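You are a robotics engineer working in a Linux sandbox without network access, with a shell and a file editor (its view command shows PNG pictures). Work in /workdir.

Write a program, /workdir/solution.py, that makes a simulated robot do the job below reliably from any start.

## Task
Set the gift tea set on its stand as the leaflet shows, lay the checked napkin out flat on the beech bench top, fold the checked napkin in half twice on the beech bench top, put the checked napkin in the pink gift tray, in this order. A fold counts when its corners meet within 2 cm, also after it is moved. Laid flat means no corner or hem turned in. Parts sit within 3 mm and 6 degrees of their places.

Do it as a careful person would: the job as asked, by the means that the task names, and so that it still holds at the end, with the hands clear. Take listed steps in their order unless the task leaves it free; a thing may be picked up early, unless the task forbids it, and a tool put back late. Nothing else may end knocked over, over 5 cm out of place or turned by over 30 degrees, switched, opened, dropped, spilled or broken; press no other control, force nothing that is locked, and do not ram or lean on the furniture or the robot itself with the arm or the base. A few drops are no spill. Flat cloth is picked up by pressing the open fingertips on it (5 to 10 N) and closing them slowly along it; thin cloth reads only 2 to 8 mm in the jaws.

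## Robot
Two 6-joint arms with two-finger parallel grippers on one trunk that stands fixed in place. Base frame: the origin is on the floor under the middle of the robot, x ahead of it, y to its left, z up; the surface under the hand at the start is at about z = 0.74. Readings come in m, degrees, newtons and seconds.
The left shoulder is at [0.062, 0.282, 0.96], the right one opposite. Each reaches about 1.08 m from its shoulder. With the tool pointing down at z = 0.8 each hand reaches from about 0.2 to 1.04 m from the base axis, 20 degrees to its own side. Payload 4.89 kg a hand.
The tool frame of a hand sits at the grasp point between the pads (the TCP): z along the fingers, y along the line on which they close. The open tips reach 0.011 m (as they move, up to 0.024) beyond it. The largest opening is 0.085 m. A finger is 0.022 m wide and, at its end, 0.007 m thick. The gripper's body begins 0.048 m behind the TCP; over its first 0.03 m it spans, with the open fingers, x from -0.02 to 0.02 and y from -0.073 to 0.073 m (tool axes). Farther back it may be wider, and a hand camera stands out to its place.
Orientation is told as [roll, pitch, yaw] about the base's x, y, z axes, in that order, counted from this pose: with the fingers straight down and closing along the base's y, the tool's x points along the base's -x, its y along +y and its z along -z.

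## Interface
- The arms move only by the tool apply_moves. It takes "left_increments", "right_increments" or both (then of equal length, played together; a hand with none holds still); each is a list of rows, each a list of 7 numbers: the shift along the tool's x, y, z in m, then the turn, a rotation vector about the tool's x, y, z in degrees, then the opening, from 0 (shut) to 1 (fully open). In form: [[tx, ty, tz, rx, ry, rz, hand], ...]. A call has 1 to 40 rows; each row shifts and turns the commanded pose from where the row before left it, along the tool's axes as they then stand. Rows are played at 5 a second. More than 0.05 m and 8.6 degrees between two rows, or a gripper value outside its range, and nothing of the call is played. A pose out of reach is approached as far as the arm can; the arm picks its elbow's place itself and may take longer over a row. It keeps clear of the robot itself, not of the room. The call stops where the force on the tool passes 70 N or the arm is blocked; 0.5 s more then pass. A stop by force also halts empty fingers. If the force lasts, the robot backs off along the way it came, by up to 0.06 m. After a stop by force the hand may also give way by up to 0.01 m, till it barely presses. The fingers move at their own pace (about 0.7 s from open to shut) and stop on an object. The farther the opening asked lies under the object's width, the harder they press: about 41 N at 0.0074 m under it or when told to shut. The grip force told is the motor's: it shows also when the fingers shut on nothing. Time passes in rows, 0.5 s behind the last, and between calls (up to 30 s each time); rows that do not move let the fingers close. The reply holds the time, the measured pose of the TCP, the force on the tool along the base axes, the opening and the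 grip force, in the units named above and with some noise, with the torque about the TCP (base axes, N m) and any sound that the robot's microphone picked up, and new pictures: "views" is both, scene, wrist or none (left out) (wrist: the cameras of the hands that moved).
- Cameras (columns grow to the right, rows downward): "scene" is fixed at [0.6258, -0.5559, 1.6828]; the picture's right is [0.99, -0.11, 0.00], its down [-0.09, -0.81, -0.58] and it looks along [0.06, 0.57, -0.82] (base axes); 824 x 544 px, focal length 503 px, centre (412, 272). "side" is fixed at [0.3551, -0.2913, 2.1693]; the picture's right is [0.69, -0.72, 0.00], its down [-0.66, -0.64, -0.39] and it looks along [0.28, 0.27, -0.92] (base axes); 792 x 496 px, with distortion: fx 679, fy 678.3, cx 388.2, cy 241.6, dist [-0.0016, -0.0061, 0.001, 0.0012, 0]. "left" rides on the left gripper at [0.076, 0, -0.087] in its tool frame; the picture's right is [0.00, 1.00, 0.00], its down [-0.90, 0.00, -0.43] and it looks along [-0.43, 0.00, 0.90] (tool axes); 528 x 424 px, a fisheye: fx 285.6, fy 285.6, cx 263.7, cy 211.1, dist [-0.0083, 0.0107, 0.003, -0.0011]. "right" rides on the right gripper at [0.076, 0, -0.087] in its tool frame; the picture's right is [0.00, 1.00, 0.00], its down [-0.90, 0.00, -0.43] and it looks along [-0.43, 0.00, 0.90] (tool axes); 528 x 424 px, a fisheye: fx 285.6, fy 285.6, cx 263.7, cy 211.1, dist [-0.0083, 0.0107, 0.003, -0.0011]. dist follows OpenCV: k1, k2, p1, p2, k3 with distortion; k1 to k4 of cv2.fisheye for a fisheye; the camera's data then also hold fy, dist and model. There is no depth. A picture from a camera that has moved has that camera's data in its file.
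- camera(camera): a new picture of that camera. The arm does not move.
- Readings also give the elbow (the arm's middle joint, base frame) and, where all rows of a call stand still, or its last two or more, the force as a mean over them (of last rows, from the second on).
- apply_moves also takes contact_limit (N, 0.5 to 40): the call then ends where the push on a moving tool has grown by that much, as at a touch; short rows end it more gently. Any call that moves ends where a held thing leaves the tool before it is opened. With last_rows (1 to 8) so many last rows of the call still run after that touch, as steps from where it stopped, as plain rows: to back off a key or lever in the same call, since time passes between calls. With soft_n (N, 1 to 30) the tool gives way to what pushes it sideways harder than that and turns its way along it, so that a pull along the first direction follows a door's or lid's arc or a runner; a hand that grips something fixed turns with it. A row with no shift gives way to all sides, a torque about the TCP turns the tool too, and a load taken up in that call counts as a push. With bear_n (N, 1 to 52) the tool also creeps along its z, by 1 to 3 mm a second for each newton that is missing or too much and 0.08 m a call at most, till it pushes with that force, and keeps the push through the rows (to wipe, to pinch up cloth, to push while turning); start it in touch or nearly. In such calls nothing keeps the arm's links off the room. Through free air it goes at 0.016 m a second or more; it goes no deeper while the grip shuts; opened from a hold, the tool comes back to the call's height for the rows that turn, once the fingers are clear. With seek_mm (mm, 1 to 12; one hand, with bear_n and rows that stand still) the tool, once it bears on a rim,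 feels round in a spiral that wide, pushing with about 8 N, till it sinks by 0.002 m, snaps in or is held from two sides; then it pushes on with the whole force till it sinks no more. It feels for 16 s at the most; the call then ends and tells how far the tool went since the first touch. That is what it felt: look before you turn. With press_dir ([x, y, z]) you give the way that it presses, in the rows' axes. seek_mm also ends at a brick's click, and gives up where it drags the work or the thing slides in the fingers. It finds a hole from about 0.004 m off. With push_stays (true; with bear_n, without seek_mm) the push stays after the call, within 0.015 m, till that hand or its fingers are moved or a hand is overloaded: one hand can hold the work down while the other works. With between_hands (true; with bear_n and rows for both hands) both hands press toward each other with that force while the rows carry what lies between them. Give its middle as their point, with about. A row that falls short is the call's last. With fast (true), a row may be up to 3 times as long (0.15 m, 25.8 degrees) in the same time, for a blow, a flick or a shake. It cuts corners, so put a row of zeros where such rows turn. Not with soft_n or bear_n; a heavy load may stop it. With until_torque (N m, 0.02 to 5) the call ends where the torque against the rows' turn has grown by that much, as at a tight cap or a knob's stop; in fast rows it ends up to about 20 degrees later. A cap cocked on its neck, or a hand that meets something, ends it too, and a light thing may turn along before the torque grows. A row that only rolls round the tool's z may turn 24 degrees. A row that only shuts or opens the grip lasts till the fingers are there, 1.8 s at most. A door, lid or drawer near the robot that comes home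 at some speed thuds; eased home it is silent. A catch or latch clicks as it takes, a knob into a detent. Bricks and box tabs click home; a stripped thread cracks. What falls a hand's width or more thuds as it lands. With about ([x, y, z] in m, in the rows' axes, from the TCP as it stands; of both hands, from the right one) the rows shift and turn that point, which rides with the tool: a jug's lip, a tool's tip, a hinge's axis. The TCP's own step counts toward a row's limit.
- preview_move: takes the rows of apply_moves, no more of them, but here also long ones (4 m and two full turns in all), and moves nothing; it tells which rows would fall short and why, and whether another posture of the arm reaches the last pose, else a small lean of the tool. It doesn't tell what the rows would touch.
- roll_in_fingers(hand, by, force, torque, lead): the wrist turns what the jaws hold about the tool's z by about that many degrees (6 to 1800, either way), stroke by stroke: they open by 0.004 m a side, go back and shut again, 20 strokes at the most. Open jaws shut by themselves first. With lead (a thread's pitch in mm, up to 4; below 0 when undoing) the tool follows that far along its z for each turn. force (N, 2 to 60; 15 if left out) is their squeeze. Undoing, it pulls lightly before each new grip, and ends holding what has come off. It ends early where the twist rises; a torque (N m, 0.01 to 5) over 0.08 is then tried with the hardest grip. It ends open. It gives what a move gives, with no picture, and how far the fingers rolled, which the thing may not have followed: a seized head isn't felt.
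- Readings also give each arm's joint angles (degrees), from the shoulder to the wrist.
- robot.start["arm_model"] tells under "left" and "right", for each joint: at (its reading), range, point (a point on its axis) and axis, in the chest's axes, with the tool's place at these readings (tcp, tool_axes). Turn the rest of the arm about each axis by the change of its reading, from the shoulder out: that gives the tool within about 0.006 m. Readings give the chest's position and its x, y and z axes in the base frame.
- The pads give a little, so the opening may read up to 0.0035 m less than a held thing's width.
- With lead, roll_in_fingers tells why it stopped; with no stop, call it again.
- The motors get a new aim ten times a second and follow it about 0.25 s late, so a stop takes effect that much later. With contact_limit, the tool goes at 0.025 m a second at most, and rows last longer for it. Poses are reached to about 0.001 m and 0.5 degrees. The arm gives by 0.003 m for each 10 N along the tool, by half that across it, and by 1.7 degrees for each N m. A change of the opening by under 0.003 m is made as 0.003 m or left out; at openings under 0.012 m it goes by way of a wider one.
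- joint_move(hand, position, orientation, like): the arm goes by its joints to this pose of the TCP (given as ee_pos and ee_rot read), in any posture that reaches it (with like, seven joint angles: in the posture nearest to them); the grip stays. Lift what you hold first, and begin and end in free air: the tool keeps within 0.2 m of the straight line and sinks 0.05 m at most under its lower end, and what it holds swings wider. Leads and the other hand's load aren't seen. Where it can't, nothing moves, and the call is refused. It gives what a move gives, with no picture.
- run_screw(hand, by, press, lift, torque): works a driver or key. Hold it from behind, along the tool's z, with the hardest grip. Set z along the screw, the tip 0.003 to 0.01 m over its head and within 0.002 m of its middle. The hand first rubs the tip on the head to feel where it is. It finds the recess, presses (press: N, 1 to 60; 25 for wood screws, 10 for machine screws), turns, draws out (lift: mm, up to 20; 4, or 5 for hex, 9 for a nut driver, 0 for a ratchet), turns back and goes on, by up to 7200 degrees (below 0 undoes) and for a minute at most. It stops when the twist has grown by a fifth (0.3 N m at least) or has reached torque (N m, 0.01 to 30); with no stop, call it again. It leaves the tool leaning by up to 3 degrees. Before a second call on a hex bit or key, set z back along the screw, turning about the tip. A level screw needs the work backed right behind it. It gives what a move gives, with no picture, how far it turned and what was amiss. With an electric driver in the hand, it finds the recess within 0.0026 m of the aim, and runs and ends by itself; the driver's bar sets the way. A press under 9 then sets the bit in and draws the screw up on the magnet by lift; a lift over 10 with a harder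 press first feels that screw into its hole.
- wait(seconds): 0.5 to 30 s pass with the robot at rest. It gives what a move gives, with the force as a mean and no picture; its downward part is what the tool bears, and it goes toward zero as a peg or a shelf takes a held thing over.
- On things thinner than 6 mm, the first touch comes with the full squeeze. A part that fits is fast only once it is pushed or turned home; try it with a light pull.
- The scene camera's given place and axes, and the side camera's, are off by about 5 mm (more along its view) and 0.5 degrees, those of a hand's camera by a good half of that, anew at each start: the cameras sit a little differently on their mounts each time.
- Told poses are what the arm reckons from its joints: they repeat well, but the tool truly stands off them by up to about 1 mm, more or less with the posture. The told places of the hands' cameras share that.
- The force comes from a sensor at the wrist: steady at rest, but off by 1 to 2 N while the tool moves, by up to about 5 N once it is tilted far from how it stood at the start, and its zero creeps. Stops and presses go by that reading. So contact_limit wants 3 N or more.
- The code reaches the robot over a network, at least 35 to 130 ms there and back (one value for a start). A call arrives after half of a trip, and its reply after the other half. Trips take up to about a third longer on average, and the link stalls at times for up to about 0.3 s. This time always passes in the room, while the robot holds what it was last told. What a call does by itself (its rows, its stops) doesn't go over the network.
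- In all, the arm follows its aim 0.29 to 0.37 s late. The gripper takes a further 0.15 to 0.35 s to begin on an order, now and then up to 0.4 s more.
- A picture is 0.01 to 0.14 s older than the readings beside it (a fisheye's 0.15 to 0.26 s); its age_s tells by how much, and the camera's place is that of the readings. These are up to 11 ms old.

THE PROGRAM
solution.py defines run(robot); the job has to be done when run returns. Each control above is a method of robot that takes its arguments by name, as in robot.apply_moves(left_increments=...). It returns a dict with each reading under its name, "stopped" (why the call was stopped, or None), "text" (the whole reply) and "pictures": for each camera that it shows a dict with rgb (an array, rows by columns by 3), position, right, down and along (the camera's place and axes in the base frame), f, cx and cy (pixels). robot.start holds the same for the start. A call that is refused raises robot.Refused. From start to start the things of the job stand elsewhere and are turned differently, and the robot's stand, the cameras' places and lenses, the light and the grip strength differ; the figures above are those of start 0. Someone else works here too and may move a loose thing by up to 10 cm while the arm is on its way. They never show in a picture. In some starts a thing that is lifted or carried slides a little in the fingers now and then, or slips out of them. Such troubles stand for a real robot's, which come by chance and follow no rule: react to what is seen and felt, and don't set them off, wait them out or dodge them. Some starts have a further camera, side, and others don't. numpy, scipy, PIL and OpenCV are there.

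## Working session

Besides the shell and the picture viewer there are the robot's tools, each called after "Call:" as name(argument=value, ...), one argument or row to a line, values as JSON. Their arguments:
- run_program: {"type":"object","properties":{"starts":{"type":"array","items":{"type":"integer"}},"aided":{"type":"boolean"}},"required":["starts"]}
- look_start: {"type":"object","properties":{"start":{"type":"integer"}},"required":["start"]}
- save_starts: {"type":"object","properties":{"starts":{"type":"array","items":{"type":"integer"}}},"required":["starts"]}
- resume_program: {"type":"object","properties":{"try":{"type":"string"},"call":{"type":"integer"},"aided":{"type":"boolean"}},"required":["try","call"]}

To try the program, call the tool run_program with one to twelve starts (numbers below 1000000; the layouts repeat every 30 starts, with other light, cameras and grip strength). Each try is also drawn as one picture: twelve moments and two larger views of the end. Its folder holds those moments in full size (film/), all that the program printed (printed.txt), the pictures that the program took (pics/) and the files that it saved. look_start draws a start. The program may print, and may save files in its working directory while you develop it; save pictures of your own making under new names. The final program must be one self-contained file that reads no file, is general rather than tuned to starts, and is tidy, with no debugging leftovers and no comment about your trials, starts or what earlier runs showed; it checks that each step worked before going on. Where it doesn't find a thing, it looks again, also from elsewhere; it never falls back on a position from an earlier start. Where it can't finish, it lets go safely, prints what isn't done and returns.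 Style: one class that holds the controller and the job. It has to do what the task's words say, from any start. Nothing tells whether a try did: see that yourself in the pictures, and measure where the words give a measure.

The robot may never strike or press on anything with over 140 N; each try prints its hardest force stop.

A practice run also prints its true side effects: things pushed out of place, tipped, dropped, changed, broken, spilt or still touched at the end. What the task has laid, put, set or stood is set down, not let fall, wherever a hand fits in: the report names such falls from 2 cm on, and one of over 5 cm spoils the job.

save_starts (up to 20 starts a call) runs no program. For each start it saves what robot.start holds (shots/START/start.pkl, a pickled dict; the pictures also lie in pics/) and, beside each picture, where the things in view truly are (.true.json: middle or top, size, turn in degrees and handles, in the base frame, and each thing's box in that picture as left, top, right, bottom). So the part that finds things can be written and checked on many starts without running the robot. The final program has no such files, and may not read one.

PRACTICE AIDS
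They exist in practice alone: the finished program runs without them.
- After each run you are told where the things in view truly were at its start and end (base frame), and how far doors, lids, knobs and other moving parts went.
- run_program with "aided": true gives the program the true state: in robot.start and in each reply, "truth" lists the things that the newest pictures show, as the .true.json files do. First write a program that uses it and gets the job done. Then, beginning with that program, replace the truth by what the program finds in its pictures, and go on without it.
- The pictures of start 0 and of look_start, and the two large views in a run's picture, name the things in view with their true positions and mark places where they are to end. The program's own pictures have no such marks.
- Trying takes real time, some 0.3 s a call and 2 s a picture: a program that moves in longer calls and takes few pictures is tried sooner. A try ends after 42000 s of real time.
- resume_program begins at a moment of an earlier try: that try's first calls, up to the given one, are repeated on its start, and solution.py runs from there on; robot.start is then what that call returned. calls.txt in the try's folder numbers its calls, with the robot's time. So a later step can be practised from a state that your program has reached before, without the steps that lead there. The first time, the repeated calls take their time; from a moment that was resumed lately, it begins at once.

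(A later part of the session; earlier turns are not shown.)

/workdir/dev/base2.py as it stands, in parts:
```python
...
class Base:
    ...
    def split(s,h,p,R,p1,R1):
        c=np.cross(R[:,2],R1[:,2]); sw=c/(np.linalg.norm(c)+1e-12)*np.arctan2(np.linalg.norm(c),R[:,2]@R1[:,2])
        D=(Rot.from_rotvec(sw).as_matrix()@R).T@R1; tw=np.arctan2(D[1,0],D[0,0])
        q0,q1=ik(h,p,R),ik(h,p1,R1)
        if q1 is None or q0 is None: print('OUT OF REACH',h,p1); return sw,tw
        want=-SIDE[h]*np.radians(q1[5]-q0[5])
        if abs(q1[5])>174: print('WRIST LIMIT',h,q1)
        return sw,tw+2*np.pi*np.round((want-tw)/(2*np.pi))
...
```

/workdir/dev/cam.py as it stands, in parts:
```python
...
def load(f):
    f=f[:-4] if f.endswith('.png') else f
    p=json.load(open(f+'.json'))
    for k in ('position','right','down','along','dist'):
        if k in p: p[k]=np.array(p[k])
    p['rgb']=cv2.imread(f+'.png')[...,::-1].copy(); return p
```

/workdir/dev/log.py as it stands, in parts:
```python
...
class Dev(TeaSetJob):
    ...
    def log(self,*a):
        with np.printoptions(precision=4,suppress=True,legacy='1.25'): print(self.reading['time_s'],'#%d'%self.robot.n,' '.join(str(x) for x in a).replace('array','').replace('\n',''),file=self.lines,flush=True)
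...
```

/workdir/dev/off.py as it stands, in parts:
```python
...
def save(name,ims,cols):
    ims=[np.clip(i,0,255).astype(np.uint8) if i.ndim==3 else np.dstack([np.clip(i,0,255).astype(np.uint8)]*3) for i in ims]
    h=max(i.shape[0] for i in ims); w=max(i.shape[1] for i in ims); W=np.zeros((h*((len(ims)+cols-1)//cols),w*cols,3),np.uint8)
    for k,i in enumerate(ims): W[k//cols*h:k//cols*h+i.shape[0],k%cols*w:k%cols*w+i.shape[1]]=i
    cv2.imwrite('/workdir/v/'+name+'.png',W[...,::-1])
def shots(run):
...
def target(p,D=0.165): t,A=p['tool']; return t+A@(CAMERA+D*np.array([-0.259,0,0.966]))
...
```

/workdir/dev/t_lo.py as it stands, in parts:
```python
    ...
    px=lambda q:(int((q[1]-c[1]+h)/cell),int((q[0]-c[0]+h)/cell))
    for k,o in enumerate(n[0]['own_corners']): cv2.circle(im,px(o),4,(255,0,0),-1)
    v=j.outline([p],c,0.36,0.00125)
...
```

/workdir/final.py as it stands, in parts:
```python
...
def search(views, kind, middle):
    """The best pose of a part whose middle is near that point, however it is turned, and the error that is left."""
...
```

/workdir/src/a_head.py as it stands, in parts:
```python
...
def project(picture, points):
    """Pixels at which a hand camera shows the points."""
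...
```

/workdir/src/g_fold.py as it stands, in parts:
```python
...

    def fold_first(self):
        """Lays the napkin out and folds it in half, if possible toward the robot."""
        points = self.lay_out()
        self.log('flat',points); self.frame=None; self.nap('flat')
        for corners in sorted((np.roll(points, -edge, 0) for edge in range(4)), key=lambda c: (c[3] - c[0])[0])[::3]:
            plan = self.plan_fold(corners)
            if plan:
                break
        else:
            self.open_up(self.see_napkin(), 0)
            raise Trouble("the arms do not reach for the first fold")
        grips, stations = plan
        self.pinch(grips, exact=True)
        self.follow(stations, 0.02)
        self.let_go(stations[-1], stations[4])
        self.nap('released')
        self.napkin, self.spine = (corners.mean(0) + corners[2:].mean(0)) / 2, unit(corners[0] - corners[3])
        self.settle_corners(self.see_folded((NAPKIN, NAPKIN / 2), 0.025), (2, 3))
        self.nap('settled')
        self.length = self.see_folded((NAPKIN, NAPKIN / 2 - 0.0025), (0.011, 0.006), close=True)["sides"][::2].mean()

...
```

```bash
cd /workdir && for s in 77 78 85 63; do echo == $s; grep -E "NAP (flat|released |settled|before|smoothed|end)|REL (before|smoothed|end)|folded|TROUBLE step" runs/074_start$s/log.txt | cut -c1-170 | sed 's/, /,/g' | tail -$( [ $s = 77 ] && echo 75 || echo 17); done
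```

```text
== 77
1849.2 #833 shot 165 right look/see_napkin/see_folded ([[471,-227,1],[468,-232,8],[480,-220,15],[469,-239,4]],0.25)
1849.2 #833 folded (([0.1066,0.147 ,0.1168,0.1512]),([0.0003,0.0012,0.0124,0.0027]),([0.0061,0.0061,0.0061,0.0061]))
1873.6 #844 shot 166 right look/see_napkin/see_folded ([[472,-142,12],[471,-150,6],[474,-156,5],[458,-110,10]],0.27)
1873.6 #844 folded (([0.1411,0.1417,0.1747,0.167 ]),([0.0051,0.0008,0.0073,0.0214]),([0.003,0.003,0.003,0.003]))
1873.6 #844 TROUBLE step 3 Trouble("the napkin's edges do not meet")
1875.4 #846 shot 167 right look/see_napkin/see_folded ([[472,-142,12],[471,-150,6],[474,-156,5],[458,-110,10]],0.27)
1875.4 #846 folded (([0.1422,0.1406,0.1741,0.1673]),([0.0058,0.0007,0.0069,0.022 ]),([0.0035,0.0035,0.0035,0.0035]))
1875.4 #846 TROUBLE step 3 Trouble("the napkin's edges do not meet")
2121.6 #962 NAP flat [[790,-131,6],[790,148,10],[512,165,1],[513,-118,1]] [277,279,279,283,384,406] 0.97
2149.3 #972 NAP released [[511,-114,3],[517,162,8],[507,161,1],[520,-124,1]] [12,14,275,276,285,286] 0.5
2156.3 #975 shot 191 left look/see_napkin/see_folded ([[511,-114,3],[517,162,8],[507,161,1],[520,-124,1]],0.5)
2156.3 #975 folded (([0.2925,0.1447,0.3054,0.1661]),([0.0097,0.0043,0.0093,0.0188]),([0.0081,0.0081,0.0081,0.0081]))
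2177.9 #984 NAP settled [[506,-116,4],[518,163,1],[507,157,1],[517,-126,1]] [13,15,273,279,283,289] 0.51
2181.1 #986 shot 192 left look/see_napkin/see_folded ([[506,-116,4],[518,163,1],[507,157,1],[517,-126,1]],0.51)
2184.2 #988 shot 193 left look/see_closely/see_folded ([[506,-116,4],[518,163,1],[507,157,1],[517,-126,1]],0.51)
2187.6 #990 shot 194 left look/see_closely/see_folded ([[506,-116,4],[518,163,1],[507,157,1],[517,-126,1]],0.51)
2187.6 #990 folded (([0.2866,0.1464,0.3178,0.1726]),([0.0093,0.0033,0.011 ,0.027 ]),([0.0136,0.0136,0.0136,0.0136]))
2187.6 #990 TROUBLE step 1 Trouble("the napkin's edges do not meet")
2522.5 #1151 NAP flat [[794,-124,5],[793,155,11],[512,163,1],[509,-118,1]] [279,281,281,285,394,402] 0.98
2550.5 #1161 NAP released [[519,-124,4],[518,161,4],[511,157,1],[516,-124,1]] [4,9,281,281,285,285] 0.51
2557.4 #1164 shot 220 left look/see_napkin/see_folded ([[519,-124,4],[518,161,4],[511,157,1],[516,-124,1]],0.51)
2557.4 #1164 folded (([0.2897,0.1576,0.3135,0.157 ]),([0.0017,0.0066,0.0133,0.013 ]),([0.0103,0.0103,0.0103,0.0103]))
2579.5 #1173 NAP settled [[518,-124,2],[516,162,3],[510,156,1],[516,-125,1]] [2,9,280,281,286,287] 0.51
2582.7 #1175 shot 221 left look/see_napkin/see_folded ([[518,-124,2],[516,162,3],[510,156,1],[516,-125,1]],0.51)
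2585.8 #1177 shot 222 left look/see_closely/see_folded ([[518,-124,2],[516,162,3],[510,156,1],[516,-125,1]],0.51)
2589.2 #1179 shot 223 left look/see_closely/see_folded ([[518,-124,2],[516,162,3],[510,156,1],[516,-125,1]],0.51)
2589.2 #1179 folded (([0.2944,0.1601,0.2962,0.157 ]),([0.0027,0.0043,0.0178,0.0003]),([0.0122,0.0122,0.0122,0.0122]))
2589.2 #1179 TROUBLE step 1 Trouble("the napkin's edges do not meet")
3602.5 #1650 NAP flat [[772,-154,6],[772,128,10],[490,140,1],[481,-142,7]] [282,282,282,291,397,407] 0.99
3630.2 #1660 NAP released [[491,-137,5],[503,138,12],[484,138,1],[493,-146,7]] [9,22,275,275,284,284] 0.5
3637.3 #1663 shot 292 left look/see_napkin/see_folded ([[491,-137,5],[503,138,12],[484,138,1],[493,-146,7]],0.5)
3637.3 #1663 folded (([0.3017,0.1484,0.302 ,0.1508]),([0.008 ,0.0021,0.0104,0.0023]),([0.0037,0.0037,0.0037,0.0037]))
3659.1 #1672 NAP settled [[488,-129,5],[485,154,1],[475,143,1],[495,-135,10]] [10,15,272,279,283,289] 0.51
3662.3 #1674 shot 293 left look/see_napkin/see_folded ([[488,-129,5],[485,154,1],[475,143,1],[495,-135,10]],0.51)
3665.4 #1676 shot 294 left look/see_closely/see_folded ([[488,-129,5],[485,154,1],[475,143,1],[495,-135,10]],0.51)
3668.8 #1678 shot 295 left look/see_closely/see_folded ([[488,-129,5],[485,154,1],[475,143,1],[495,-135,10]],0.51)
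3668.8 #1678 folded (([0.2977,0.1501,0.3011,0.1624]),([0.0071,0.0028,0.0102,0.0185]),([0.0107,0.0107,0.0107,0.0107]))
3668.8 #1678 TROUBLE step 1 Trouble("the napkin's edges do not meet")
4455.6 #2037 NAP flat [[511,-156,11],[789,-148,8],[790,131,1],[512,121,11]] [277,278,278,279,386,400] 0.99
4485.1 #2047 NAP released [[511,-156,7],[503,-143,12],[501,121,12],[516,120,9]] [15,16,263,264,276,277] 0.49
4491.4 #2050 shot 363 right look/see_napkin/see_folded ([[511,-156,7],[503,-143,12],[501,121,12],[516,120,9]],0.49)
4491.4 #2050 folded (([0.3011,0.1408,0.293 ,0.1509]),([0.0059,0.0049,0.0067,0.0189]),([0.0039,0.0039,0.0039,0.0039]))
4518.1 #2060 NAP settled [[509,-157,4],[499,-149,1],[502,124,6],[514,122,2]] [13,13,271,273,279,281] 0.5
4521.3 #2062 shot 364 left look/see_napkin/see_folded ([[509,-157,4],[499,-149,1],[502,124,6],[514,122,2]],0.5)
4524.3 #2064 shot 365 left look/see_closely/see_folded ([[509,-157,4],[499,-149,1],[502,124,6],[514,122,2]],0.5)
4527.7 #2066 shot 366 left look/see_closely/see_folded ([[509,-157,4],[499,-149,1],[502,124,6],[514,122,2]],0.5)
4527.7 #2066 folded (([0.3007,0.1486,0.2911,0.153 ]),([0.0045,0.0064,0.0088,0.0126]),([0.0035,0.0035,0.0035,0.0035]))
4535.3 #2069 shot 367 right look/see_napkin/see_folded ([[509,-157,4],[499,-149,1],[502,124,6],[514,122,2]],0.5)
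4535.3 #2069 folded (([0.3012,0.144 ,0.2942,0.1511]),([0.0043,0.0041,0.0098,0.0122]),([0.0033,0.0033,0.0033,0.0033]))
4535.3 #2070 NAP before [[509,-157,4],[499,-149,1],[502,124,6],[514,122,2]] [13,13,271,273,279,281] 0.5
4535.3 #2070 REL before -289,10,4 -281,0,1 -8,2,6 -10,14,2 max 13 top 19
4550.6 #2076 shot 368 right look/see_napkin/see_folded ([[514,-360,-1],[502,-353,-4],[498,-76,6],[509,-79,2]],0.49)
4553.6 #2078 shot 369 right look/see_closely/see_folded ([[514,-360,-1],[502,-353,-4],[498,-76,6],[509,-79,2]],0.49)
4556.6 #2080 shot 370 right look/see_closely/see_folded ([[514,-360,-1],[502,-353,-4],[498,-76,6],[509,-79,2]],0.49)
4556.6 #2080 folded (([0.266 ,0.1455,0.262 ,0.1544]),([0.0038,0.0035,0.0084,0.0012]),([0.0023,0.0023,0.0023,0.0023]))
4556.6 #2081 NAP before [[514,-360,-1],[502,-353,-4],[498,-76,6],[509,-79,2]] [12,14,274,277,281,285] 0.49
4556.6 #2081 REL before -290,12,-1 -283,0,-4 -7,4,6 -9,14,2 max 14 top 19
4580.6 #2091 shot 371 right look/see_napkin/see_folded ([[511,-73,8],[499,-78,11],[496,-75,3],[508,-78,1]],0.26)
4580.6 #2091 folded (([0.1467,0.1433,0.1529,0.1561]),([0.0046,0.0005,0.0099,0.0052]),([0.0015,0.0015,0.0015,0.0015]))
4590.0 #2096 NAP smoothed [[511,-73,8],[499,-78,11],[495,-75,3],[507,-78,1]] [9,9,13,13,13,17] 0.26
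4590.0 #2096 REL smoothed -3,17,8 -9,4,11 -6,1,3 -8,12,1 max 17 top 38
4593.0 #2098 shot 372 right look/see_napkin/see_folded ([[511,-73,8],[499,-78,11],[495,-75,3],[507,-78,1]],0.26)
4593.0 #2098 folded (([0.1471,0.1421,0.1525,0.1577]),([0.0057,0.0009,0.0091,0.004 ]),([0.001,0.001,0.001,0.001]))
4594.9 #2100 shot 373 right look/see_napkin/see_folded ([[511,-73,8],[499,-78,11],[495,-75,3],[507,-78,1]],0.26)
4594.9 #2100 folded (([0.1464,0.1428,0.1533,0.1562]),([0.0052,0.0017,0.01  ,0.0063]),([0.001,0.001,0.001,0.001]))
4610.2 #2107 shot 374 right look/see_napkin/see_folded ([[486,-224,8],[474,-229,11],[470,-225,3],[482,-229,1]],0.27)
4610.2 #2107 folded (([0.1083,0.1467,0.1137,0.1523]),([0.0008,0.0007,0.0103,0.0018]),([0.001,0.001,0.001,0.001]))
4641.4 #2121 shot 377 right look/see_napkin/see_folded ([[486,-224,8],[474,-229,11],[470,-225,3],[482,-229,1]],0.27)
4641.4 #2121 folded (([0.1115,0.1473,0.1154,0.1505]),([0.0006,0.0016,0.0107,0.0012]),([0.0008,0.0008,0.0008,0.0008]))
4665.9 #2132 shot 378 right look/see_napkin/see_folded ([[479,-133,5],[469,-132,5],[468,-134,12],[487,-135,10]],0.26)
4665.9 #2132 folded (([0.1534,0.1531,0.1473,0.1503]),([0.0014,0.0065,0.0031,0.0075]),([0.0029,0.0029,0.0029,0.0029]))
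4695.6 #2147 shot 382 right look/see_napkin/see_folded ([[543,-230,5],[533,-230,5],[532,-232,12],[552,-231,10]],0.26)
4695.6 #2147 folded (([0.155 ,0.1503,0.1482,0.1522]),([0.0033,0.0056,0.0015,0.0085]),([0.0031,0.0031,0.0031,0.0031]))
4697.6 #2150 NAP end [[543,-230,5],[533,-230,5],[532,-232,12],[552,-231,10]] [7,10,10,13,20,20] 0.26
4697.6 #2150 REL end 0,2,5 0,-7,5 -1,-7,12 0,12,10 max 20 top 34
== 78
1016.1 #481 folded (([0.1494,0.149 ,0.1483,0.1525]),([0.0031,0.0009,0.0114,0.0037]),([0.0009,0.0009,0.0009,0.0009]))
1025.7 #486 NAP smoothed [[465,-222,15],[459,-218,3],[457,-221,3],[476,-215,1]] [4,14,14,17,19,20] 0.26
1025.7 #486 REL smoothed -11,9,15 -6,3,3 -9,1,3 -4,20,1 max 20 top 24
1028.8 #488 shot 124 right look/see_napkin/see_folded ([[465,-222,15],[459,-218,3],[457,-221,3],[476,-215,1]],0.26)
1028.8 #488 folded (([0.1494,0.1495,0.1478,0.1518]),([0.0031,0.0003,0.0105,0.0034]),([0.0008,0.0008,0.0008,0.0008]))
1030.7 #490 shot 125 right look/see_napkin/see_folded ([[465,-222,15],[459,-218,3],[457,-221,3],[476,-215,1]],0.26)
1030.7 #490 folded (([0.1492,0.1493,0.1481,0.1516]),([0.0025,0.0015,0.0097,0.0033]),([0.0011,0.0011,0.0011,0.0011]))
1046.3 #497 shot 126 right look/see_napkin/see_folded ([[424,-377,15],[418,-373,3],[416,-375,3],[435,-369,1]],0.25)
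1046.3 #497 folded (([0.1099,0.1474,0.1139,0.1528]),([0.0012,0.0001,0.0109,0.0025]),([0.0009,0.0009,0.0009,0.0009]))
1079.8 #511 shot 129 right look/see_napkin/see_folded ([[424,-377,15],[418,-373,3],[416,-375,3],[435,-369,1]],0.25)
1079.8 #511 folded (([0.1116,0.1494,0.1131,0.1504]),([0.0004,0.0024,0.0103,0.001 ]),([0.0007,0.0007,0.0007,0.0007]))
1104.5 #522 shot 130 right look/see_napkin/see_folded ([[420,-282,5],[415,-285,5],[415,-284,7],[434,-289,15]],0.27)
1104.5 #522 folded (([0.1506,0.1477,0.1478,0.1499]),([0.0015,0.0024,0.003 ,0.0075]),([0.0013,0.0013,0.0013,0.0013]))
1129.4 #537 shot 134 right look/see_napkin/see_folded ([[508,-382,5],[504,-386,5],[504,-384,7],[523,-388,15]],0.25)
1129.4 #537 folded (([0.1505,0.1477,0.1476,0.1502]),([0.0019,0.0022,0.0037,0.0074]),([0.0012,0.0012,0.0012,0.0012]))
1131.5 #540 NAP end [[508,-382,5],[504,-386,5],[504,-384,7],[523,-388,15]] [3,5,6,19,21,22] 0.25
1131.5 #540 REL end 2,-1,5 -1,-5,5 0,-5,7 -2,13,15 max 22 top 22
== 85
806.9 #383 folded (([0.147 ,0.1501,0.1514,0.1489]),([0.0033,0.003 ,0.0085,0.0045]),([0.0012,0.0012,0.0012,0.0012]))
816.2 #388 NAP smoothed [[479,-75,13],[492,-72,13],[484,-80,1],[479,-73,1]] [9,12,13,14,16,18] 0.25
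816.2 #388 REL smoothed -7,8,13 -5,21,13 -13,12,1 -5,8,1 max 18 top 23
819.4 #390 shot 94 right look/see_napkin/see_folded ([[479,-75,13],[492,-72,13],[484,-80,1],[479,-73,1]],0.25)
819.4 #390 folded (([0.1471,0.1518,0.1515,0.1475]),([0.0027,0.003 ,0.009 ,0.0038]),([0.001,0.001,0.001,0.001]))
821.2 #392 shot 95 right look/see_napkin/see_folded ([[479,-75,13],[492,-72,13],[484,-80,1],[479,-73,1]],0.25)
821.2 #392 folded (([0.1475,0.1507,0.1505,0.148 ]),([0.0036,0.002 ,0.0086,0.0037]),([0.0013,0.0013,0.0013,0.0013]))
836.5 #399 shot 96 right look/see_napkin/see_folded ([[425,-225,13],[439,-223,13],[430,-230,1],[426,-223,1]],0.25)
836.5 #399 folded (([0.1114,0.1484,0.1123,0.1503]),([0.0013,0.0011,0.0078,0.0005]),([0.0009,0.0009,0.0009,0.0009]))
872.8 #413 shot 99 right look/see_napkin/see_folded ([[425,-225,13],[439,-223,13],[430,-230,1],[426,-223,1]],0.25)
872.8 #413 folded (([0.1148,0.1481,0.1154,0.1498]),([0.0015,0.0003,0.0089,0.0009]),([0.0008,0.0008,0.0008,0.0008]))
897.3 #424 shot 100 right look/see_napkin/see_folded ([[428,-138,5],[444,-139,4],[427,-133,11],[424,-140,10]],0.26)
897.3 #424 folded (([0.1487,0.1452,0.1531,0.1518]),([0.0041,0.0001,0.0049,0.0073]),([0.0014,0.0014,0.0014,0.0014]))
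930.7 #439 shot 104 right look/see_napkin/see_folded ([[527,-155,5],[542,-159,4],[527,-151,11],[522,-157,10]],0.26)
930.7 #439 folded (([0.1506,0.1443,0.1526,0.1518]),([0.0054,0.0008,0.0053,0.0064]),([0.0012,0.0012,0.0012,0.0012]))
932.9 #442 NAP end [[527,-155,5],[542,-159,4],[527,-151,11],[522,-157,10]] [7,7,8,16,18,21] 0.26
932.9 #442 REL end 0,-2,5 -3,12,4 4,-2,11 -1,-7,10 max 21 top 27
== 63
1325.2 #600 folded (([0.1523,0.1473,0.1446,0.1543]),([0.0042,0.0017,0.0108,0.0029]),([0.0016,0.0016,0.0016,0.0016]))
1334.8 #605 NAP smoothed [[427,-171,5],[430,-172,12],[430,-169,6],[444,-162,8]] [4,7,8,16,18,19] 0.26
1334.8 #605 REL smoothed -10,6,5 -11,9,12 -8,10,6 -2,24,8 max 19 top 21
1337.9 #607 shot 157 right look/see_napkin/see_folded ([[427,-171,5],[430,-172,12],[430,-169,6],[444,-162,8]],0.26)
1337.9 #607 folded (([0.1527,0.1474,0.1455,0.1537]),([0.0055,0.0003,0.0121,0.0024]),([0.0021,0.0021,0.0021,0.0021]))
1339.8 #609 shot 158 right look/see_napkin/see_folded ([[427,-171,5],[430,-172,12],[430,-169,6],[444,-162,8]],0.26)
1339.8 #609 folded (([0.1525,0.1473,0.1452,0.1541]),([0.005 ,0.0012,0.0114,0.0027]),([0.0018,0.0018,0.0018,0.0018]))
1355.5 #616 shot 159 right look/see_napkin/see_folded ([[372,-325,5],[375,-327,12],[375,-323,6],[389,-317,8]],0.25)
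1355.5 #616 folded (([0.1136,0.146 ,0.1149,0.1533]),([0.    ,0.0026,0.0104,0.0033]),([0.0017,0.0017,0.0017,0.0017]))
1389.0 #630 shot 162 right look/see_napkin/see_folded ([[372,-325,5],[375,-327,12],[375,-323,6],[389,-317,8]],0.25)
1389.0 #630 folded (([0.115 ,0.146 ,0.1143,0.1525]),([0.0003,0.0041,0.0095,0.0032]),([0.0026,0.0026,0.0026,0.0026]))
1413.9 #641 shot 163 right look/see_napkin/see_folded ([[375,-216,6],[374,-219,5],[378,-218,7],[387,-227,5]],0.26)
1413.9 #641 folded (([0.1497,0.1504,0.1502,0.1468]),([0.0012,0.005 ,0.0056,0.0133]),([0.0016,0.0016,0.0016,0.0016]))
1438.3 #656 shot 167 right look/see_napkin/see_folded ([[494,-254,6],[495,-257,5],[498,-255,7],[511,-258,5]],0.27)
1438.3 #656 folded (([0.1494,0.151 ,0.15  ,0.1464]),([0.0014,0.0049,0.0055,0.0138]),([0.0013,0.0013,0.0013,0.0013]))
1440.4 #659 NAP end [[494,-254,6],[495,-257,5],[498,-255,7],[511,-258,5]] [3,4,4,13,16,17] 0.27
1440.4 #659 REL end 1,-5,6 -1,-4,5 0,-1,7 0,11,5 max 17 top 25
```

```bash
cd /workdir && cat dev/t_bias.py; cat dev/t_close.py; cat dev/t_c.py; cat dev/t_z.py; cat dev/v.sh; OMP_NUM_THREADS=1 python3 dev/t_bias.py 074 2>&1 | tail -40
```

```text
import sys,glob,re,ast,numpy as np,itertools
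np.set_printoptions(precision=0,suppress=True,linewidth=200)
def arr(s): return np.array([float(x) for x in re.findall(r'-?\d+\.?\d*(?:e-?\d+)?',s)])
for run in sys.argv[1:]:
  for d in sorted(glob.glob(f'/workdir/runs/{run}_start*')):
    L=open(d+'/log.txt').read().split('\n'); 
    for i,l in enumerate(L):
        if re.search(r'#\d+ flat ',l):
            P=arr(l.split(' flat ')[1]).reshape(4,3)[:,:2]*1000
            C=np.array(ast.literal_eval(re.search(r'(\[\[.*\]\])',L[i+1])[1]),float)
            e=P.mean(0)-C[:,:2].mean(0); o='%s e=%s z=%s'%(d.split('/')[-1].replace('start',''),e,C[:,2].max())
            k=0
            for m in L[i+2:]:
                if 'TROUBLE' in m or 'NAP before' in m or ' shoved' in m: break
                if ' shot ' in m and 'see_folded' in m: S=np.array(ast.literal_eval(re.search(r'(\[\[.*\]\])',m)[1]),float)
                if ' folded ' in m and 'None' not in m:
                    v=arr(m.split(' folded ')[1]); moved=np.argsort(-np.abs(S[:,0]-C[:,0]))[:2]; sg=np.sign((S-C)[moved[0],0]); out=[]
                    for a in sorted(moved,key=lambda a:-S[a,1]):
                        b=min(set(range(4))-set(moved),key=lambda b:abs(S[b,1]-S[a,1])); q=S[a]-S[b]; out.append('%3d,%3d,%2d'%(q[0]*sg,q[1],q[2]))
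                    k+=1; o+=' | '+' '.join(out)
                    if k==2: o+=' %s %s %d %s'%(v[:4]*1000,v[6:8]*1000,v[8]*1000,'FN'[int(sg>0)])
            print(o)
import sys,re,glob,ast,numpy as np
np.set_printoptions(linewidth=200,suppress=True)
for run in sys.argv[1:]:
  for f in sorted(glob.glob(f'runs/{run}_start*/log.txt')):
    L=open(f).read().split('\n')
    for i,l in enumerate(L):
        if re.match(r'\S+ #\d+ close \[',l):
            nums=np.array([float(x) for x in re.findall(r'-?\d+\.\d*(?:e-?\d+)?',l.split('close',1)[1])])
            P=nums[:12].reshape(4,3)*1000; lack=nums[12:16]*1000
            n=L[i+1]
            if 'NAP close' not in n: continue
            C=np.array(ast.literal_eval(n[n.index('[['):n.index(']]')+2]),float)
            out=[]
            for k in range(4):
                c=C[np.linalg.norm(C[:,:2]-P[k,:2],axis=1).argmin()]
                u=(P[k-1]-P[k])[:2];v=(P[(k+1)%4]-P[k])[:2];u/=np.linalg.norm(u);v/=np.linalg.norm(v)
                d=c[:2]-P[k,:2]
                out.append('%s %4.1f:%3d,%3d,z%-2d'%('F' if P[k,0]>P[:,0].mean() else 'N',lack[k],d@u,d@v,c[2]))
            print(f[5:-8].ljust(12),l.split()[1].ljust(5),' | '.join(out),n.split()[-1])
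# crops round the napkin of all shots of runs: t_c.py SIZE RUN...
exec(open('/workdir/dev/off.py').read())
ims=[]; N=int(sys.argv[1])
for r in sys.argv[2:]:
    j,P=shots(r)
    for p in P:
        n=p['truth'].get('checked napkin')
        if not n: continue
        c=np.array(n[0]['centre']); u,v=project(p,c); R=int(0.125/np.linalg.norm(c-p['position'])*285)
        im=cv2.getRectSubPix(p['rgb'].astype(np.float32),(2*R,2*R),(float(u),float(v))); ims.append(cv2.resize(im*210/np.percentile(im,95),(N,N),interpolation=cv2.INTER_CUBIC))
save('sc',ims,max(1,1520//N))
# close looks: usage t_z.py SIZE CALLER RUN...   (last picture of look called by CALLER; CALLER+ for all of them)
exec(open('/workdir/dev/off.py').read())
ims=[]; N=int(sys.argv[1]); who=sys.argv[2].split(',')
for run in sys.argv[3:]:
  for d in sorted(glob.glob(f'/workdir/runs/{run}*')):
    r=d.split('/')[-1]; j,P=shots(r)
    for w in who:
      Q=[p for p in P if p['by'][:2]==['look',w.rstrip('+')]]
      for p in Q if w[-1]=='+' else Q[-1:]:
        n=p['truth'].get('checked napkin'); c=np.array(n[0]['centre']); size=0.12
        u,v=project(p,c); R=int(size/np.linalg.norm(c-p['position'])*285)
        im=cv2.getRectSubPix(p['rgb'].astype(np.float32),(2*R,2*R),(float(u),float(v))); im=cv2.resize(im*210/np.percentile(im,95),(N,N),interpolation=cv2.INTER_CUBIC)
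        cv2.putText(im,r.replace('start',''),(3,15),0,0.5,(255,255,255)); ims.append(im)
save('sc',ims,max(1,1520//N))
# usage: sh dev/v.sh xN RUN CALL 'variant'
sh mk.sh $1 $2 $3; echo "VARIANT=$4" >> solution.py; python3 -m py_compile solution.py
074_61 e=[ 1. -1.] z=2.0 | -15, -4,11  -7, 10, 8 |  -6,  3, 3  -6,  5, 1 [298. 143. 294. 148.] [13. 10.] 4 F |  -6,  3, 3  -6,  5, 1
074_63 e=[-5. -1.] z=5.0 | -20, -2, 3   7,  5,11 | -16,  9, 4   4,  7, 5 [299. 152. 298. 146.] [14. 14.] 3 F | -16,  9, 4   4,  7, 5
074_64 e=[ 3. -1.] z=4.0 |  -4,-20,10  -2, -4, 9 |   6, -9, 0   2, -7, 5 [300. 149. 292. 146.] [14.  8.] 1 F |   6, -9, 0   2, -7, 5
074_71 e=[ 0. -2.] z=7.0 |  -9, -6, 8   0, -2,11 |  -6,  3, 9  -1,  1, 2 [291. 148. 315. 152.] [10. 27.] 8 F
074_71 e=[0. 2.] z=10.0 | -16,-21, 1  -1, 12,15 |   3, -5, 6   7,  1, 6 [297. 148. 292. 146.] [11.  9.] 4 F |   3, -5, 6   7,  1, 6
074_77 e=[-0.  2.] z=9.0 |  10,  2, 0 -12,  6,10 |  12,  1, 0  -3,  2, 1 [302. 155. 287. 153.] [ 2. 15.] 1 F
074_77 e=[-1. -3.] z=18.0 |  -7,-10,12  -4,  1,-1 |   4,  4, 7  -2,  1, 0 [299. 155. 290. 158.] [13. 17.] 9 F
074_77 e=[-0. -1.] z=14.0 |  -6,-12,13  -2,-10,-8 |   2, -5, 5  -3, -8,-4 [296. 147. 299. 148.] [10.  9.] 1 F |   2, -5, 5  -3, -8,-4
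074_77 e=[-1. -1.] z=10.0 | -10,  1, 7   9, 10, 2 | -11,  6, 0  11, 10, 3 [287. 146. 318. 173.] [11. 27.] 13 F
074_77 e=[2. 0.] z=11.0 |  -7,  4, 3  -3,  0, 3 |  -6,  6, 2  -2,  1, 1 [294. 160. 296. 157.] [18.  0.] 12 F
074_77 e=[-0.  0.] z=10.0 | -19,  0,11   2,  9,-2 | -10, 11, 0   7,  6,-5 [298. 150. 301. 162.] [10. 18.] 10 F
074_77 e=[-3.  2.] z=11.0 |  15,  1, 3   8, 13, 5 |  12,  2, 4  10,  8,-3 [301. 149. 291. 153.] [ 9. 13.] 3 F |  12,  2, 4  10,  8,-3
074_78 e=[-2. -2.] z=4.0 |  14,-16,17  -7, 10,16 |  18, -8, 4   2, -2, 6 [299. 148. 294. 149.] [12.  9.] 5 F |  18, -8, 4   2, -2, 6
074_85 e=[-1.  1.] z=3.0 | -14,-19,15  16,  6, 4 |   0,  3, 0  16,  7, 0 [298. 152. 299. 148.] [17. 10.] 1 F |   0,  3, 0  16,  7, 0
074_86 e=[ 2. -2.] z=18.0 |   4,  0, 0   7,  5, 5 |   6,  1, 0  11,  4, 2 [299. 147. 292. 149.] [12.  8.] 1 F |   6,  1, 0  11,  4, 2
074_89 e=[0. 0.] z=11.0 |  -4,-15,14   4, -1,10 |   7, -6, 0   5, -5, 1 [301. 150. 291. 149.] [13.  9.] 2 F |   7, -6, 0   5, -5, 1
```

```bash
cd /workdir && cat > dev/t_cor.py <<'E'
# close looks of the first fold with the true corners marked: t_cor.py RUN_startN...
exec(open('/workdir/dev/off.py').read())
ims=[]; N=380
for r in sys.argv[1:]:
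    j,P=shots(r); S=pickle.load(open(f'runs/{r}/shots.pkl','rb'))
    Q=[p for p in P if p['by'][:4]==['look','see_closely','see_folded','fold_first']][-2:]
    for p in Q:
        C=np.array(p['truth']['checked napkin'][0]['own_corners']); t=target(p,0.22); C=C[np.argsort(np.linalg.norm(C-t,axis=1))[:2]]; c=C.mean(0)
        u,v=project(p,c); R=60
        im=cv2.getRectSubPix(p['rgb'].astype(np.float32),(2*R,2*R),(float(u),float(v))); im=cv2.resize(im*220/np.percentile(im,95),(N,N),interpolation=cv2.INTER_CUBIC)
        for q in C:
            a=(project(p,q)-[u,v])*N/(2*R)+N/2; cv2.circle(im,(int(a[0]),int(a[1])),3,(255,0,0),-1); cv2.putText(im,'%d'%(1000*q[2]-740),(int(a[0])+4,int(a[1])),0,0.4,(255,0,0))
        cv2.putText(im,r.replace('start',''),(3,15),0,0.5,(255,255,255)); ims.append(im)
save('sc',ims,4)
E
OMP_NUM_THREADS=1 python3 dev/t_cor.py 074_start78 074_start85 074_start63 074_start86 074_start77 074_start89
```

```text
(no output)
```

View /workdir/v/sc.png

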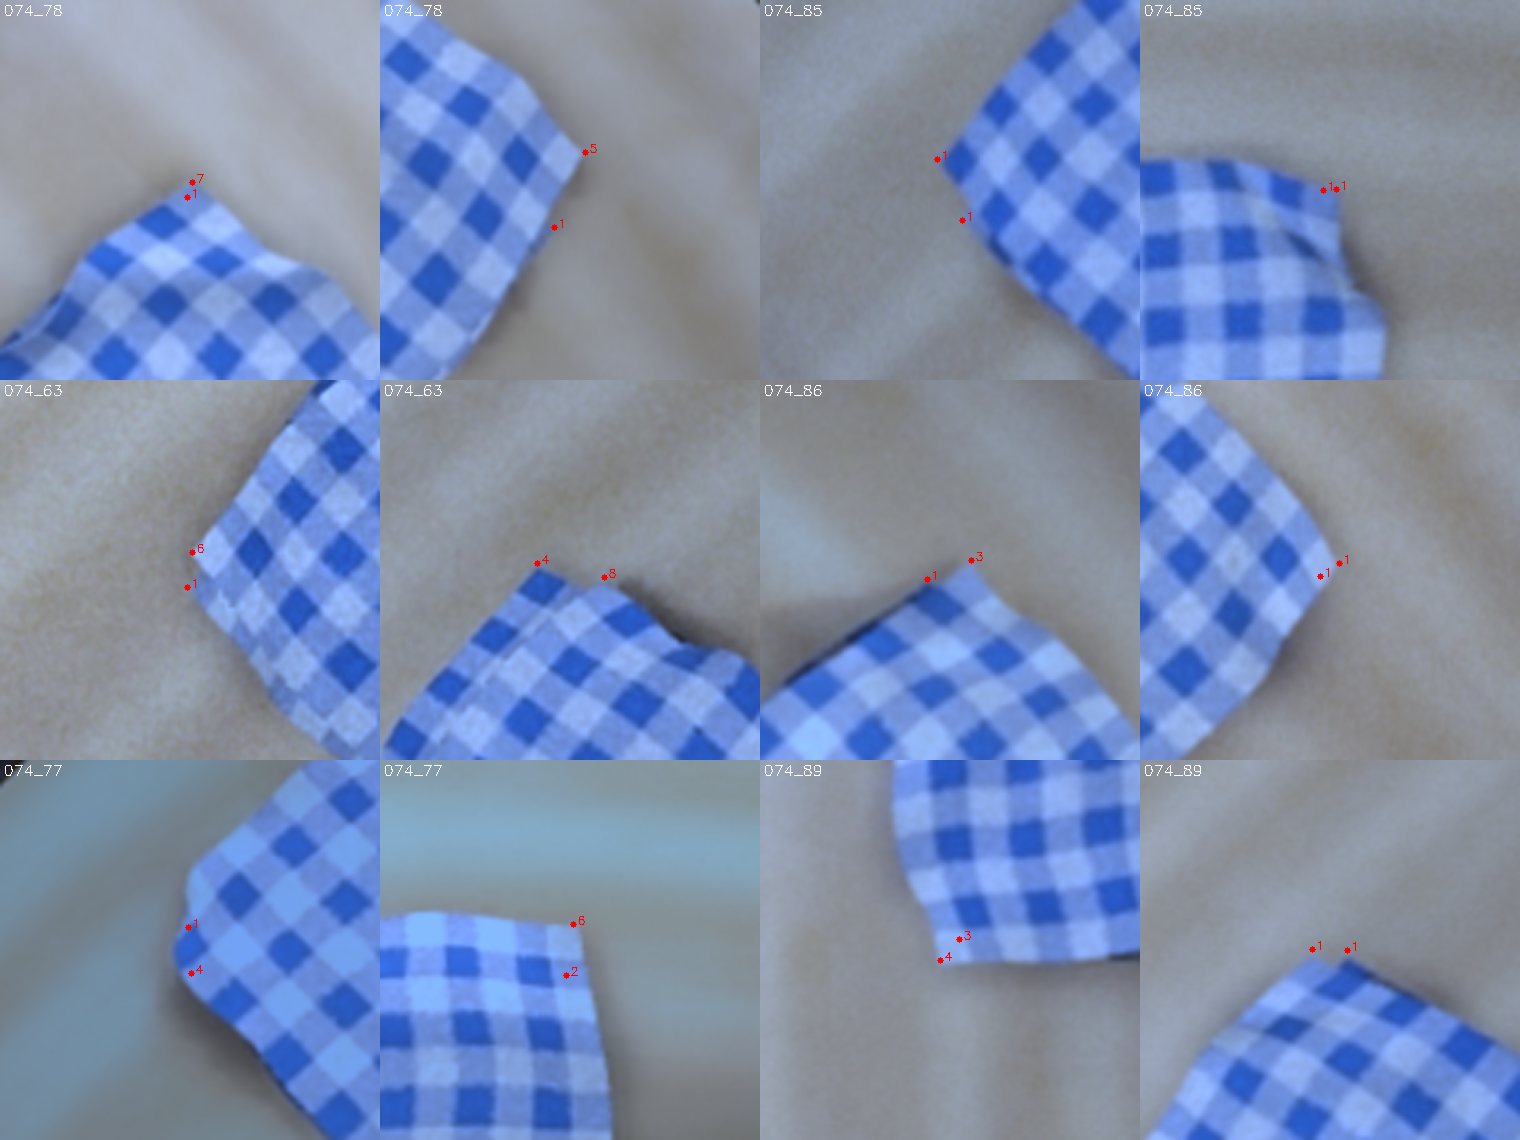

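```bash
cd /workdir && cat > dev/t_split.py <<'E'
# first fold: corners relative to the target's figure corner (a: beyond it along the fold's way, s: outward sideways, z)
import sys,glob,re,ast,numpy as np,itertools
np.set_printoptions(precision=1,suppress=True,linewidth=200)
def arr(s): return np.array([float(x) for x in re.findall(r'-?\d+\.?\d*(?:e-?\d+)?',s)])
def cs(l): return np.array(ast.literal_eval(re.search(r'(\[\[.*\]\])',l)[1]),float)
R=[]
for run in sys.argv[1:]:
  for d in sorted(glob.glob(f'/workdir/runs/{run}_start*')):
    L=open(d+'/log.txt').read().split('\n'); 
    for i,l in enumerate(L):
        if re.search(r'#\d+ flat ',l):
            P=arr(l.split(' flat ')[1]).reshape(4,3)*[1000,1000,0]; C=cs(L[i+1]); S={}
            for m in L[i+2:]:
                if 'TROUBLE' in m or 'NAP before' in m: break
                for k in ('released','settled'):
                    if 'NAP '+k+' ' in m: S[k]=cs(m)
                if ' pinched ' in m: W=arr(m.split('pinched')[1])*1000
            if len(S)<2: continue
            moved=np.argsort(-np.abs(S['released'][:,0]-C[:,0]))[:2]
            for a in sorted(moved,key=lambda a:-C[a,1]):
                b=min(set(range(4))-set(moved),key=lambda b:abs(C[b,1]-C[a,1]))
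                pa,pb=(P[np.linalg.norm(P-C[k],axis=1).argmin()] for k in (a,b)); u=(pb-pa)/np.linalg.norm(pb-pa); v=np.cross([0,0,1],u); v*=np.sign(v@(pb-P.mean(0)))
                A=np.array([u,v,[0,0,1]]); f=lambda q:'%3d,%3d,%2d'%tuple(q)
                row=[A@(C[a]-pa)*[-1,1,1],A@(C[b]-pb),A@(S['released'][b]-pb),A@(S['settled'][b]-pb),A@(S['released'][a]-pb),A@(S['settled'][a]-pb)]; row.append(row[-1]-row[3]); R.append(row)
                print(d.split('/')[-1].replace('start','').ljust(7),'LR'[int(v[1]<0)],'%3d'%np.linalg.norm(pb-pa),'top0',f(row[0]),'bot',' > '.join(map(f,row[1:4])),'top',' > '.join(map(f,row[4:6])),'err',f(row[6]))
R=np.array(R); print(R.mean(0).tolist() and np.round(R.mean(0),1).tolist()); print(np.round(R.std(0),1).tolist())
E
python3 dev/t_split.py 073 074
```

```text
073_32  L 290 top0  -8, -7, 5 bot   5,  0, 3 >   0,  0, 1 >  -5, -7, 2 top  -7, -3, 4 > -10, -6, 2 err  -5,  0, 0
073_32  R 296 top0  -7, -6, 1 bot   2, -2, 3 >  -2, -2, 1 >  -8, -7, 1 top  -5, -1, 3 > -10, -5, 1 err  -1,  2, 0
073_36  L 292 top0  -9,-11, 1 bot  -4, -2, 1 >  -8, -3, 1 > -11, -6, 1 top -17,-17,13 >  -7,-11, 7 err   4, -5, 6
073_36  R 295 top0  -5, -5, 1 bot -12, -9, 6 > -17, -6, 1 > -16, -3, 1 top -14,-13,26 >  -8, -2, 4 err   7,  0, 3
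073_37  L 291 top0  -4,-10, 1 bot  -1, -6, 1 >  -5, -7, 1 >  -9, -9, 1 top -23,-24,12 > -14,-16, 9 err  -4, -6, 8
073_37  R 293 top0  -7, -5, 8 bot  -1, -4, 1 >  -8, -1, 1 > -11, -5, 1 top  -9, -6,14 > -11, -4, 1 err   0,  0, 0
073_38  L 292 top0  -9,  2,16 bot  -5, -6, 1 >  -9, -4, 1 >  -6,-18, 1 top -10, -7,10 >  -1,-21, 1 err   5, -2, 0
073_38  R 291 top0   1, -6, 1 bot  -6, -6, 1 >  -5, -7, 1 >  10,  2, 1 top -21,-25,16 >   2, -6,10 err  -7, -8, 9
073_38  L 291 top0  -4, -8, 1 bot  -9, -6,11 > -11, -6,11 >   5,  3, 4 top -12,-18,14 >   0, -7,10 err  -6,-10, 6
073_38  R 295 top0  -9, -5, 1 bot  -5, -6, 1 > -10,-14, 1 >  -8,-14, 6 top -13,-11,15 > -11,-12, 9 err  -3,  1, 3
073_39  L 294 top0  -8, -3, 1 bot  -6, -4, 5 >  -4, -3, 6 >  -6, -5, 4 top  -7, -8,18 >  -6,  0, 8 err   0,  4, 4
073_39  R 292 top0  -1, -9, 7 bot  -6, -7, 7 > -14, -7, 6 > -15,-10, 4 top -11,-11, 5 > -12,-16, 2 err   3, -5,-2
073_42  L 295 top0  -1,  0, 1 bot -11, -7,10 > -19, -8, 3 > -14,-19, 1 top  -1,-14,16 >   3,-19, 5 err  18,  0, 4
073_42  R 293 top0  -4, -8, 8 bot  -4, -4, 2 >   1, -3, 2 >   9,  1, 1 top  -4,-20,10 >  11,-13, 1 err   1,-14, 0
073_42  L 294 top0  -6, -1, 1 bot  -5,  2, 6 > -11,  3, 5 > -12,  0, 5 top -10, -2,10 > -11, -1, 5 err   1, -1, 0
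073_42  R 289 top0  -2,-15,11 bot  -1, -2, 4 >  -4, -3, 4 > -11, -8, 1 top  -8, -8, 4 >  -8, -9, 1 err   2, -1, 0
073_44  L 289 top0  -6, -5, 1 bot   3,  0, 4 >   0,  1, 3 >  -3,-12, 2 top   3,-11,13 >   6,-15, 7 err  10, -3, 5
073_44  R 291 top0   0, -5, 7 bot  -8, -5,14 > -10, -5, 9 >   2,  4, 3 top  -2,-13, 6 >  11,  1, 1 err   9, -3,-2
073_44  L 297 top0 -11, -9, 7 bot  -6, -3, 5 > -12, -4, 4 > -13, -6, 4 top -13, -8, 7 > -13, -9, 4 err   0, -2, 0
073_44  R 294 top0  -6, -8, 4 bot  -8, -7, 6 > -11, -5, 1 > -12, -6, 1 top -20, -8,18 > -11, -5, 1 err   0,  1, 0
073_46  L 295 top0  -4, -8, 1 bot   0,  1, 1 >  -7,  0, 1 >   1,  8, 1 top -26,-21,17 >  -6, -3,14 err  -8,-11,13
073_46  R 292 top0  -7, -7, 1 bot   1,  1, 6 >  -4,  0, 1 >  -7,-13, 1 top -14,-11,19 >  -2,-11, 5 err   4,  1, 4
073_52  L 287 top0  -2,-10, 4 bot   1, -5, 1 >  -2,-10, 1 >  -7,-15, 1 top  -6,-10, 8 >  -7,-12, 5 err   0,  2, 4
073_52  R 297 top0 -12, -7,11 bot  -4, -4, 1 >  -7,  0, 1 > -11,  0, 1 top -10,  0, 2 > -12,  0, 1 err  -1,  0, 0
073_53  L 290 top0  -5, -8, 5 bot   1, -8, 1 >  -3, -4, 1 >  -6, -6, 1 top  -7, -4,10 >  -7, -4, 1 err   0,  2, 0
073_53  R 296 top0  -3, -3, 7 bot  -3,  1, 1 >  -6, -2, 1 > -10, -6, 1 top -14,-14,15 >  -5, -7, 2 err   5,  0, 1
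073_57  L 290 top0  -8, -2, 2 bot  -4, -9,11 > -11,-10,10 > -11,-10, 4 top -11,-11,21 >  -9, -5, 6 err   1,  5, 2
073_57  R 294 top0  -3,-11, 1 bot  -3, -8, 3 >  -2, -8, 3 >  -4, -8, 3 top -17,-18,14 >  -5, -9, 8 err  -1,  0, 5
073_58  L 296 top0  -3, -7, 7 bot  -2,  0, 1 >  -4,  0, 1 > -11, -7, 1 top -10,-10, 2 > -11, -9, 1 err   0, -2, 0
073_58  R 292 top0  -5, -6,10 bot -10,  0, 1 > -16,  0, 1 > -17, -5, 1 top -11, -4, 5 > -15, -7, 1 err   2, -1, 0
074_61  L 291 top0  -4, -1, 1 bot  -1, -5, 1 > -10,-10, 1 > -13,-13, 1 top -25,-14,12 > -19,-10, 4 err  -5,  3, 3
074_61  R 291 top0  -5, -7, 2 bot  -5, -4, 1 >  -4,  0, 1 >  -3,  0, 1 top -11,-11, 9 >  -9, -6, 2 err  -5, -5, 1
074_63  L 295 top0  -1, -6, 5 bot  -9, -6, 5 >  12, -4, 5 >  11, -7, 4 top  -7, -6, 8 >  -4,  1, 8 err -15,  9, 4
074_63  R 289 top0   2, -8, 2 bot  -8, -7, 1 > -23,-11, 1 > -26,-14, 1 top -16,-16,12 > -22,-21, 6 err   4, -6, 5
074_64  L 290 top0  -5,-11, 4 bot   0,  1, 3 >  -4,  0, 2 > -10, -5, 1 top  -8,-19,12 >  -4,-14, 1 err   5, -9, 0
074_64  R 286 top0  -7, -4, 1 bot   0, -7, 1 >  -3, -8, 1 >  -6,-10, 1 top  -5, -4,10 >  -4, -3, 6 err   1,  7, 5
074_71  L 296 top0 -11, -9, 1 bot  -5, -5, 7 > -10, -4, 6 >   3,  6, 1 top -19,-10,14 >  -2,  9,10 err  -6,  2, 9
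074_71  R 291 top0  -3,-11, 7 bot  -7,-10, 1 > -10,-10, 1 >  -1,-20, 1 top -10, -8,12 >  -2,-21, 3 err   0, -1, 2
074_71  L 292 top0 -14,-16, 1 bot  -7, -2,10 > -11,  0, 7 > -13, -2, 5 top -27,-22, 8 > -10, -7,11 err   3, -4, 6
074_71  R 293 top0  -3, -6, 1 bot  -9, -4, 5 > -10, -3, 2 > -13, -7, 1 top -11,-15,17 >  -6, -8, 7 err   6, -1, 6
074_77  L 290 top0  -5, -5, 6 bot   0,-10, 1 > -10,-11, 1 >  -4,-29, 1 top   0, -9, 1 >   7,-28, 1 err  11,  1, 0
074_77  R 301 top0  -4, -3, 9 bot  -9, -6, 1 >  -6, -4, 1 >   7,  9, 1 top -18, -9,11 >   4,  7, 2 err  -3, -1, 1
074_77  L 292 top0  -3, -8, 1 bot  -3, -3, 1 >  -4, -2, 1 >  -8, -5, 1 top -10,-13,13 >  -4, -1, 8 err   3,  4, 7
074_77  R 294 top0  -8, -9, 7 bot -12,-13,18 >  -9, -6,11 > -11, -7, 6 top -13, -7,10 > -13, -8, 6 err  -2,  0, 0
074_77  L 289 top0   0,-11, 1 bot  -2, -6, 2 >  -5, -4, 1 >  -8, -6, 1 top -11,-15,14 >  -6,-11, 6 err   1, -5, 5
074_77  R 292 top0  -9,-10,14 bot  -8, -9,11 >  -8,-13, 9 >  -8,-10, 5 top -10, -3, 1 > -11, -2, 1 err  -3,  7,-4
074_77  L 291 top0  -9, -7,10 bot  -3, -2, 1 >   1, -6, 1 >   0,-10, 1 top  -8, -5, 8 >  -9, -4, 1 err -10,  6, 0
074_77  R 289 top0  -1, -8, 6 bot -10, -4, 1 > -18,  0, 1 > -15,  2, 1 top  -8, -8, 3 >  -3, -6, 4 err  11, -9, 3
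074_77  L 293 top0  -9, -9,11 bot  -3, -8, 1 >  -2,-14, 1 >  -1,-15, 1 top  -9,-10, 4 >  -7, -9, 3 err  -5,  6, 2
074_77  R 295 top0  -5, -1, 5 bot  -4,-15, 1 > -11, -9, 1 > -11, -8, 1 top -14, -9, 4 > -13, -9, 2 err  -2,  0, 1
074_77  L 293 top0  -7, -4,10 bot  -4, -8, 1 >   1,-10, 1 >  10, -5, 1 top -17, -9,12 >   1,  5, 1 err  -9, 11, 0
074_77  R 294 top0   1, -5, 6 bot  -4, -6, 7 > -16, -2, 7 > -17,-13,10 top -14,-11, 5 > -10,-19, 5 err   7, -5,-5
074_77  L 291 top0  -6, -8, 1 bot  -7,-14,11 > -11,-15, 9 >  -9,-13, 2 top   3,-14,12 >   2,-11, 6 err  11,  2, 4
074_77  R 309 top0 -10, -6, 8 bot -21, -8,11 > -21, -8, 7 > -19, -7, 4 top -13,-21,12 >  -9,-15, 1 err   9, -8,-3
074_78  L 291 top0  -2, -5, 1 bot  -6, -2, 1 > -16,  0, 1 > -17,  0, 1 top  -1,-14,18 >   0, -6, 5 err  18, -6, 4
074_78  R 297 top0  -4, -7, 1 bot  -7, -7, 4 > -11,-10, 1 > -12,-12, 1 top -19,-20,17 >  -9,-10, 7 err   2,  1, 6
074_85  L 290 top0  -1, -8, 3 bot  -3, -4, 1 >   3, -5, 1 >   5, -8, 1 top -11,-23,16 >   5, -5, 1 err   0,  2, 0
074_85  R 290 top0  -1, -3, 1 bot  -4, -3, 2 > -16, -4, 1 > -17, -5, 1 top   0, -9, 5 >   0,-11, 1 err  16, -6, 0
074_86  L 295 top0  -6, -7,10 bot  -5, -4, 1 > -10, -2, 1 > -12, -6, 1 top  -6, -2, 1 >  -6, -5, 1 err   6,  0, 0
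074_86  R 292 top0  -4,-12,18 bot   0, -6, 8 >  -4, -8, 6 > -11,-11, 1 top   2,-13,11 >   0,-15, 3 err  10, -4, 2
074_89  L 292 top0  -5, -8,11 bot  -5, -5, 1 >  -5, -1, 1 >  -5, -1, 1 top  -9,-16,15 >   1, -6, 1 err   7, -5, 0
074_89  R 293 top0  -7, -5, 3 bot  -5, -7, 5 > -15,-10, 6 > -16,-16, 3 top -11, -9,16 > -11,-11, 4 err   5,  4, 1
[[-5.4, -7.2, 4.9], [-5.0, -5.4, 4.0], [-8.2, -5.4, 2.9], [-7.8, -7.4, 2.0], [-11.2, -11.8, 10.8], [-6.0, -8.5, 4.2], [1.9, -1.2, 2.2]]
[[3.5, 3.4, 4.3], [4.4, 3.8, 3.9], [6.4, 4.5, 3.0], [8.1, 7.1, 1.8], [6.7, 5.9, 5.5], [7.0, 7.0, 3.2], [6.8, 5.3, 3.3]]
```

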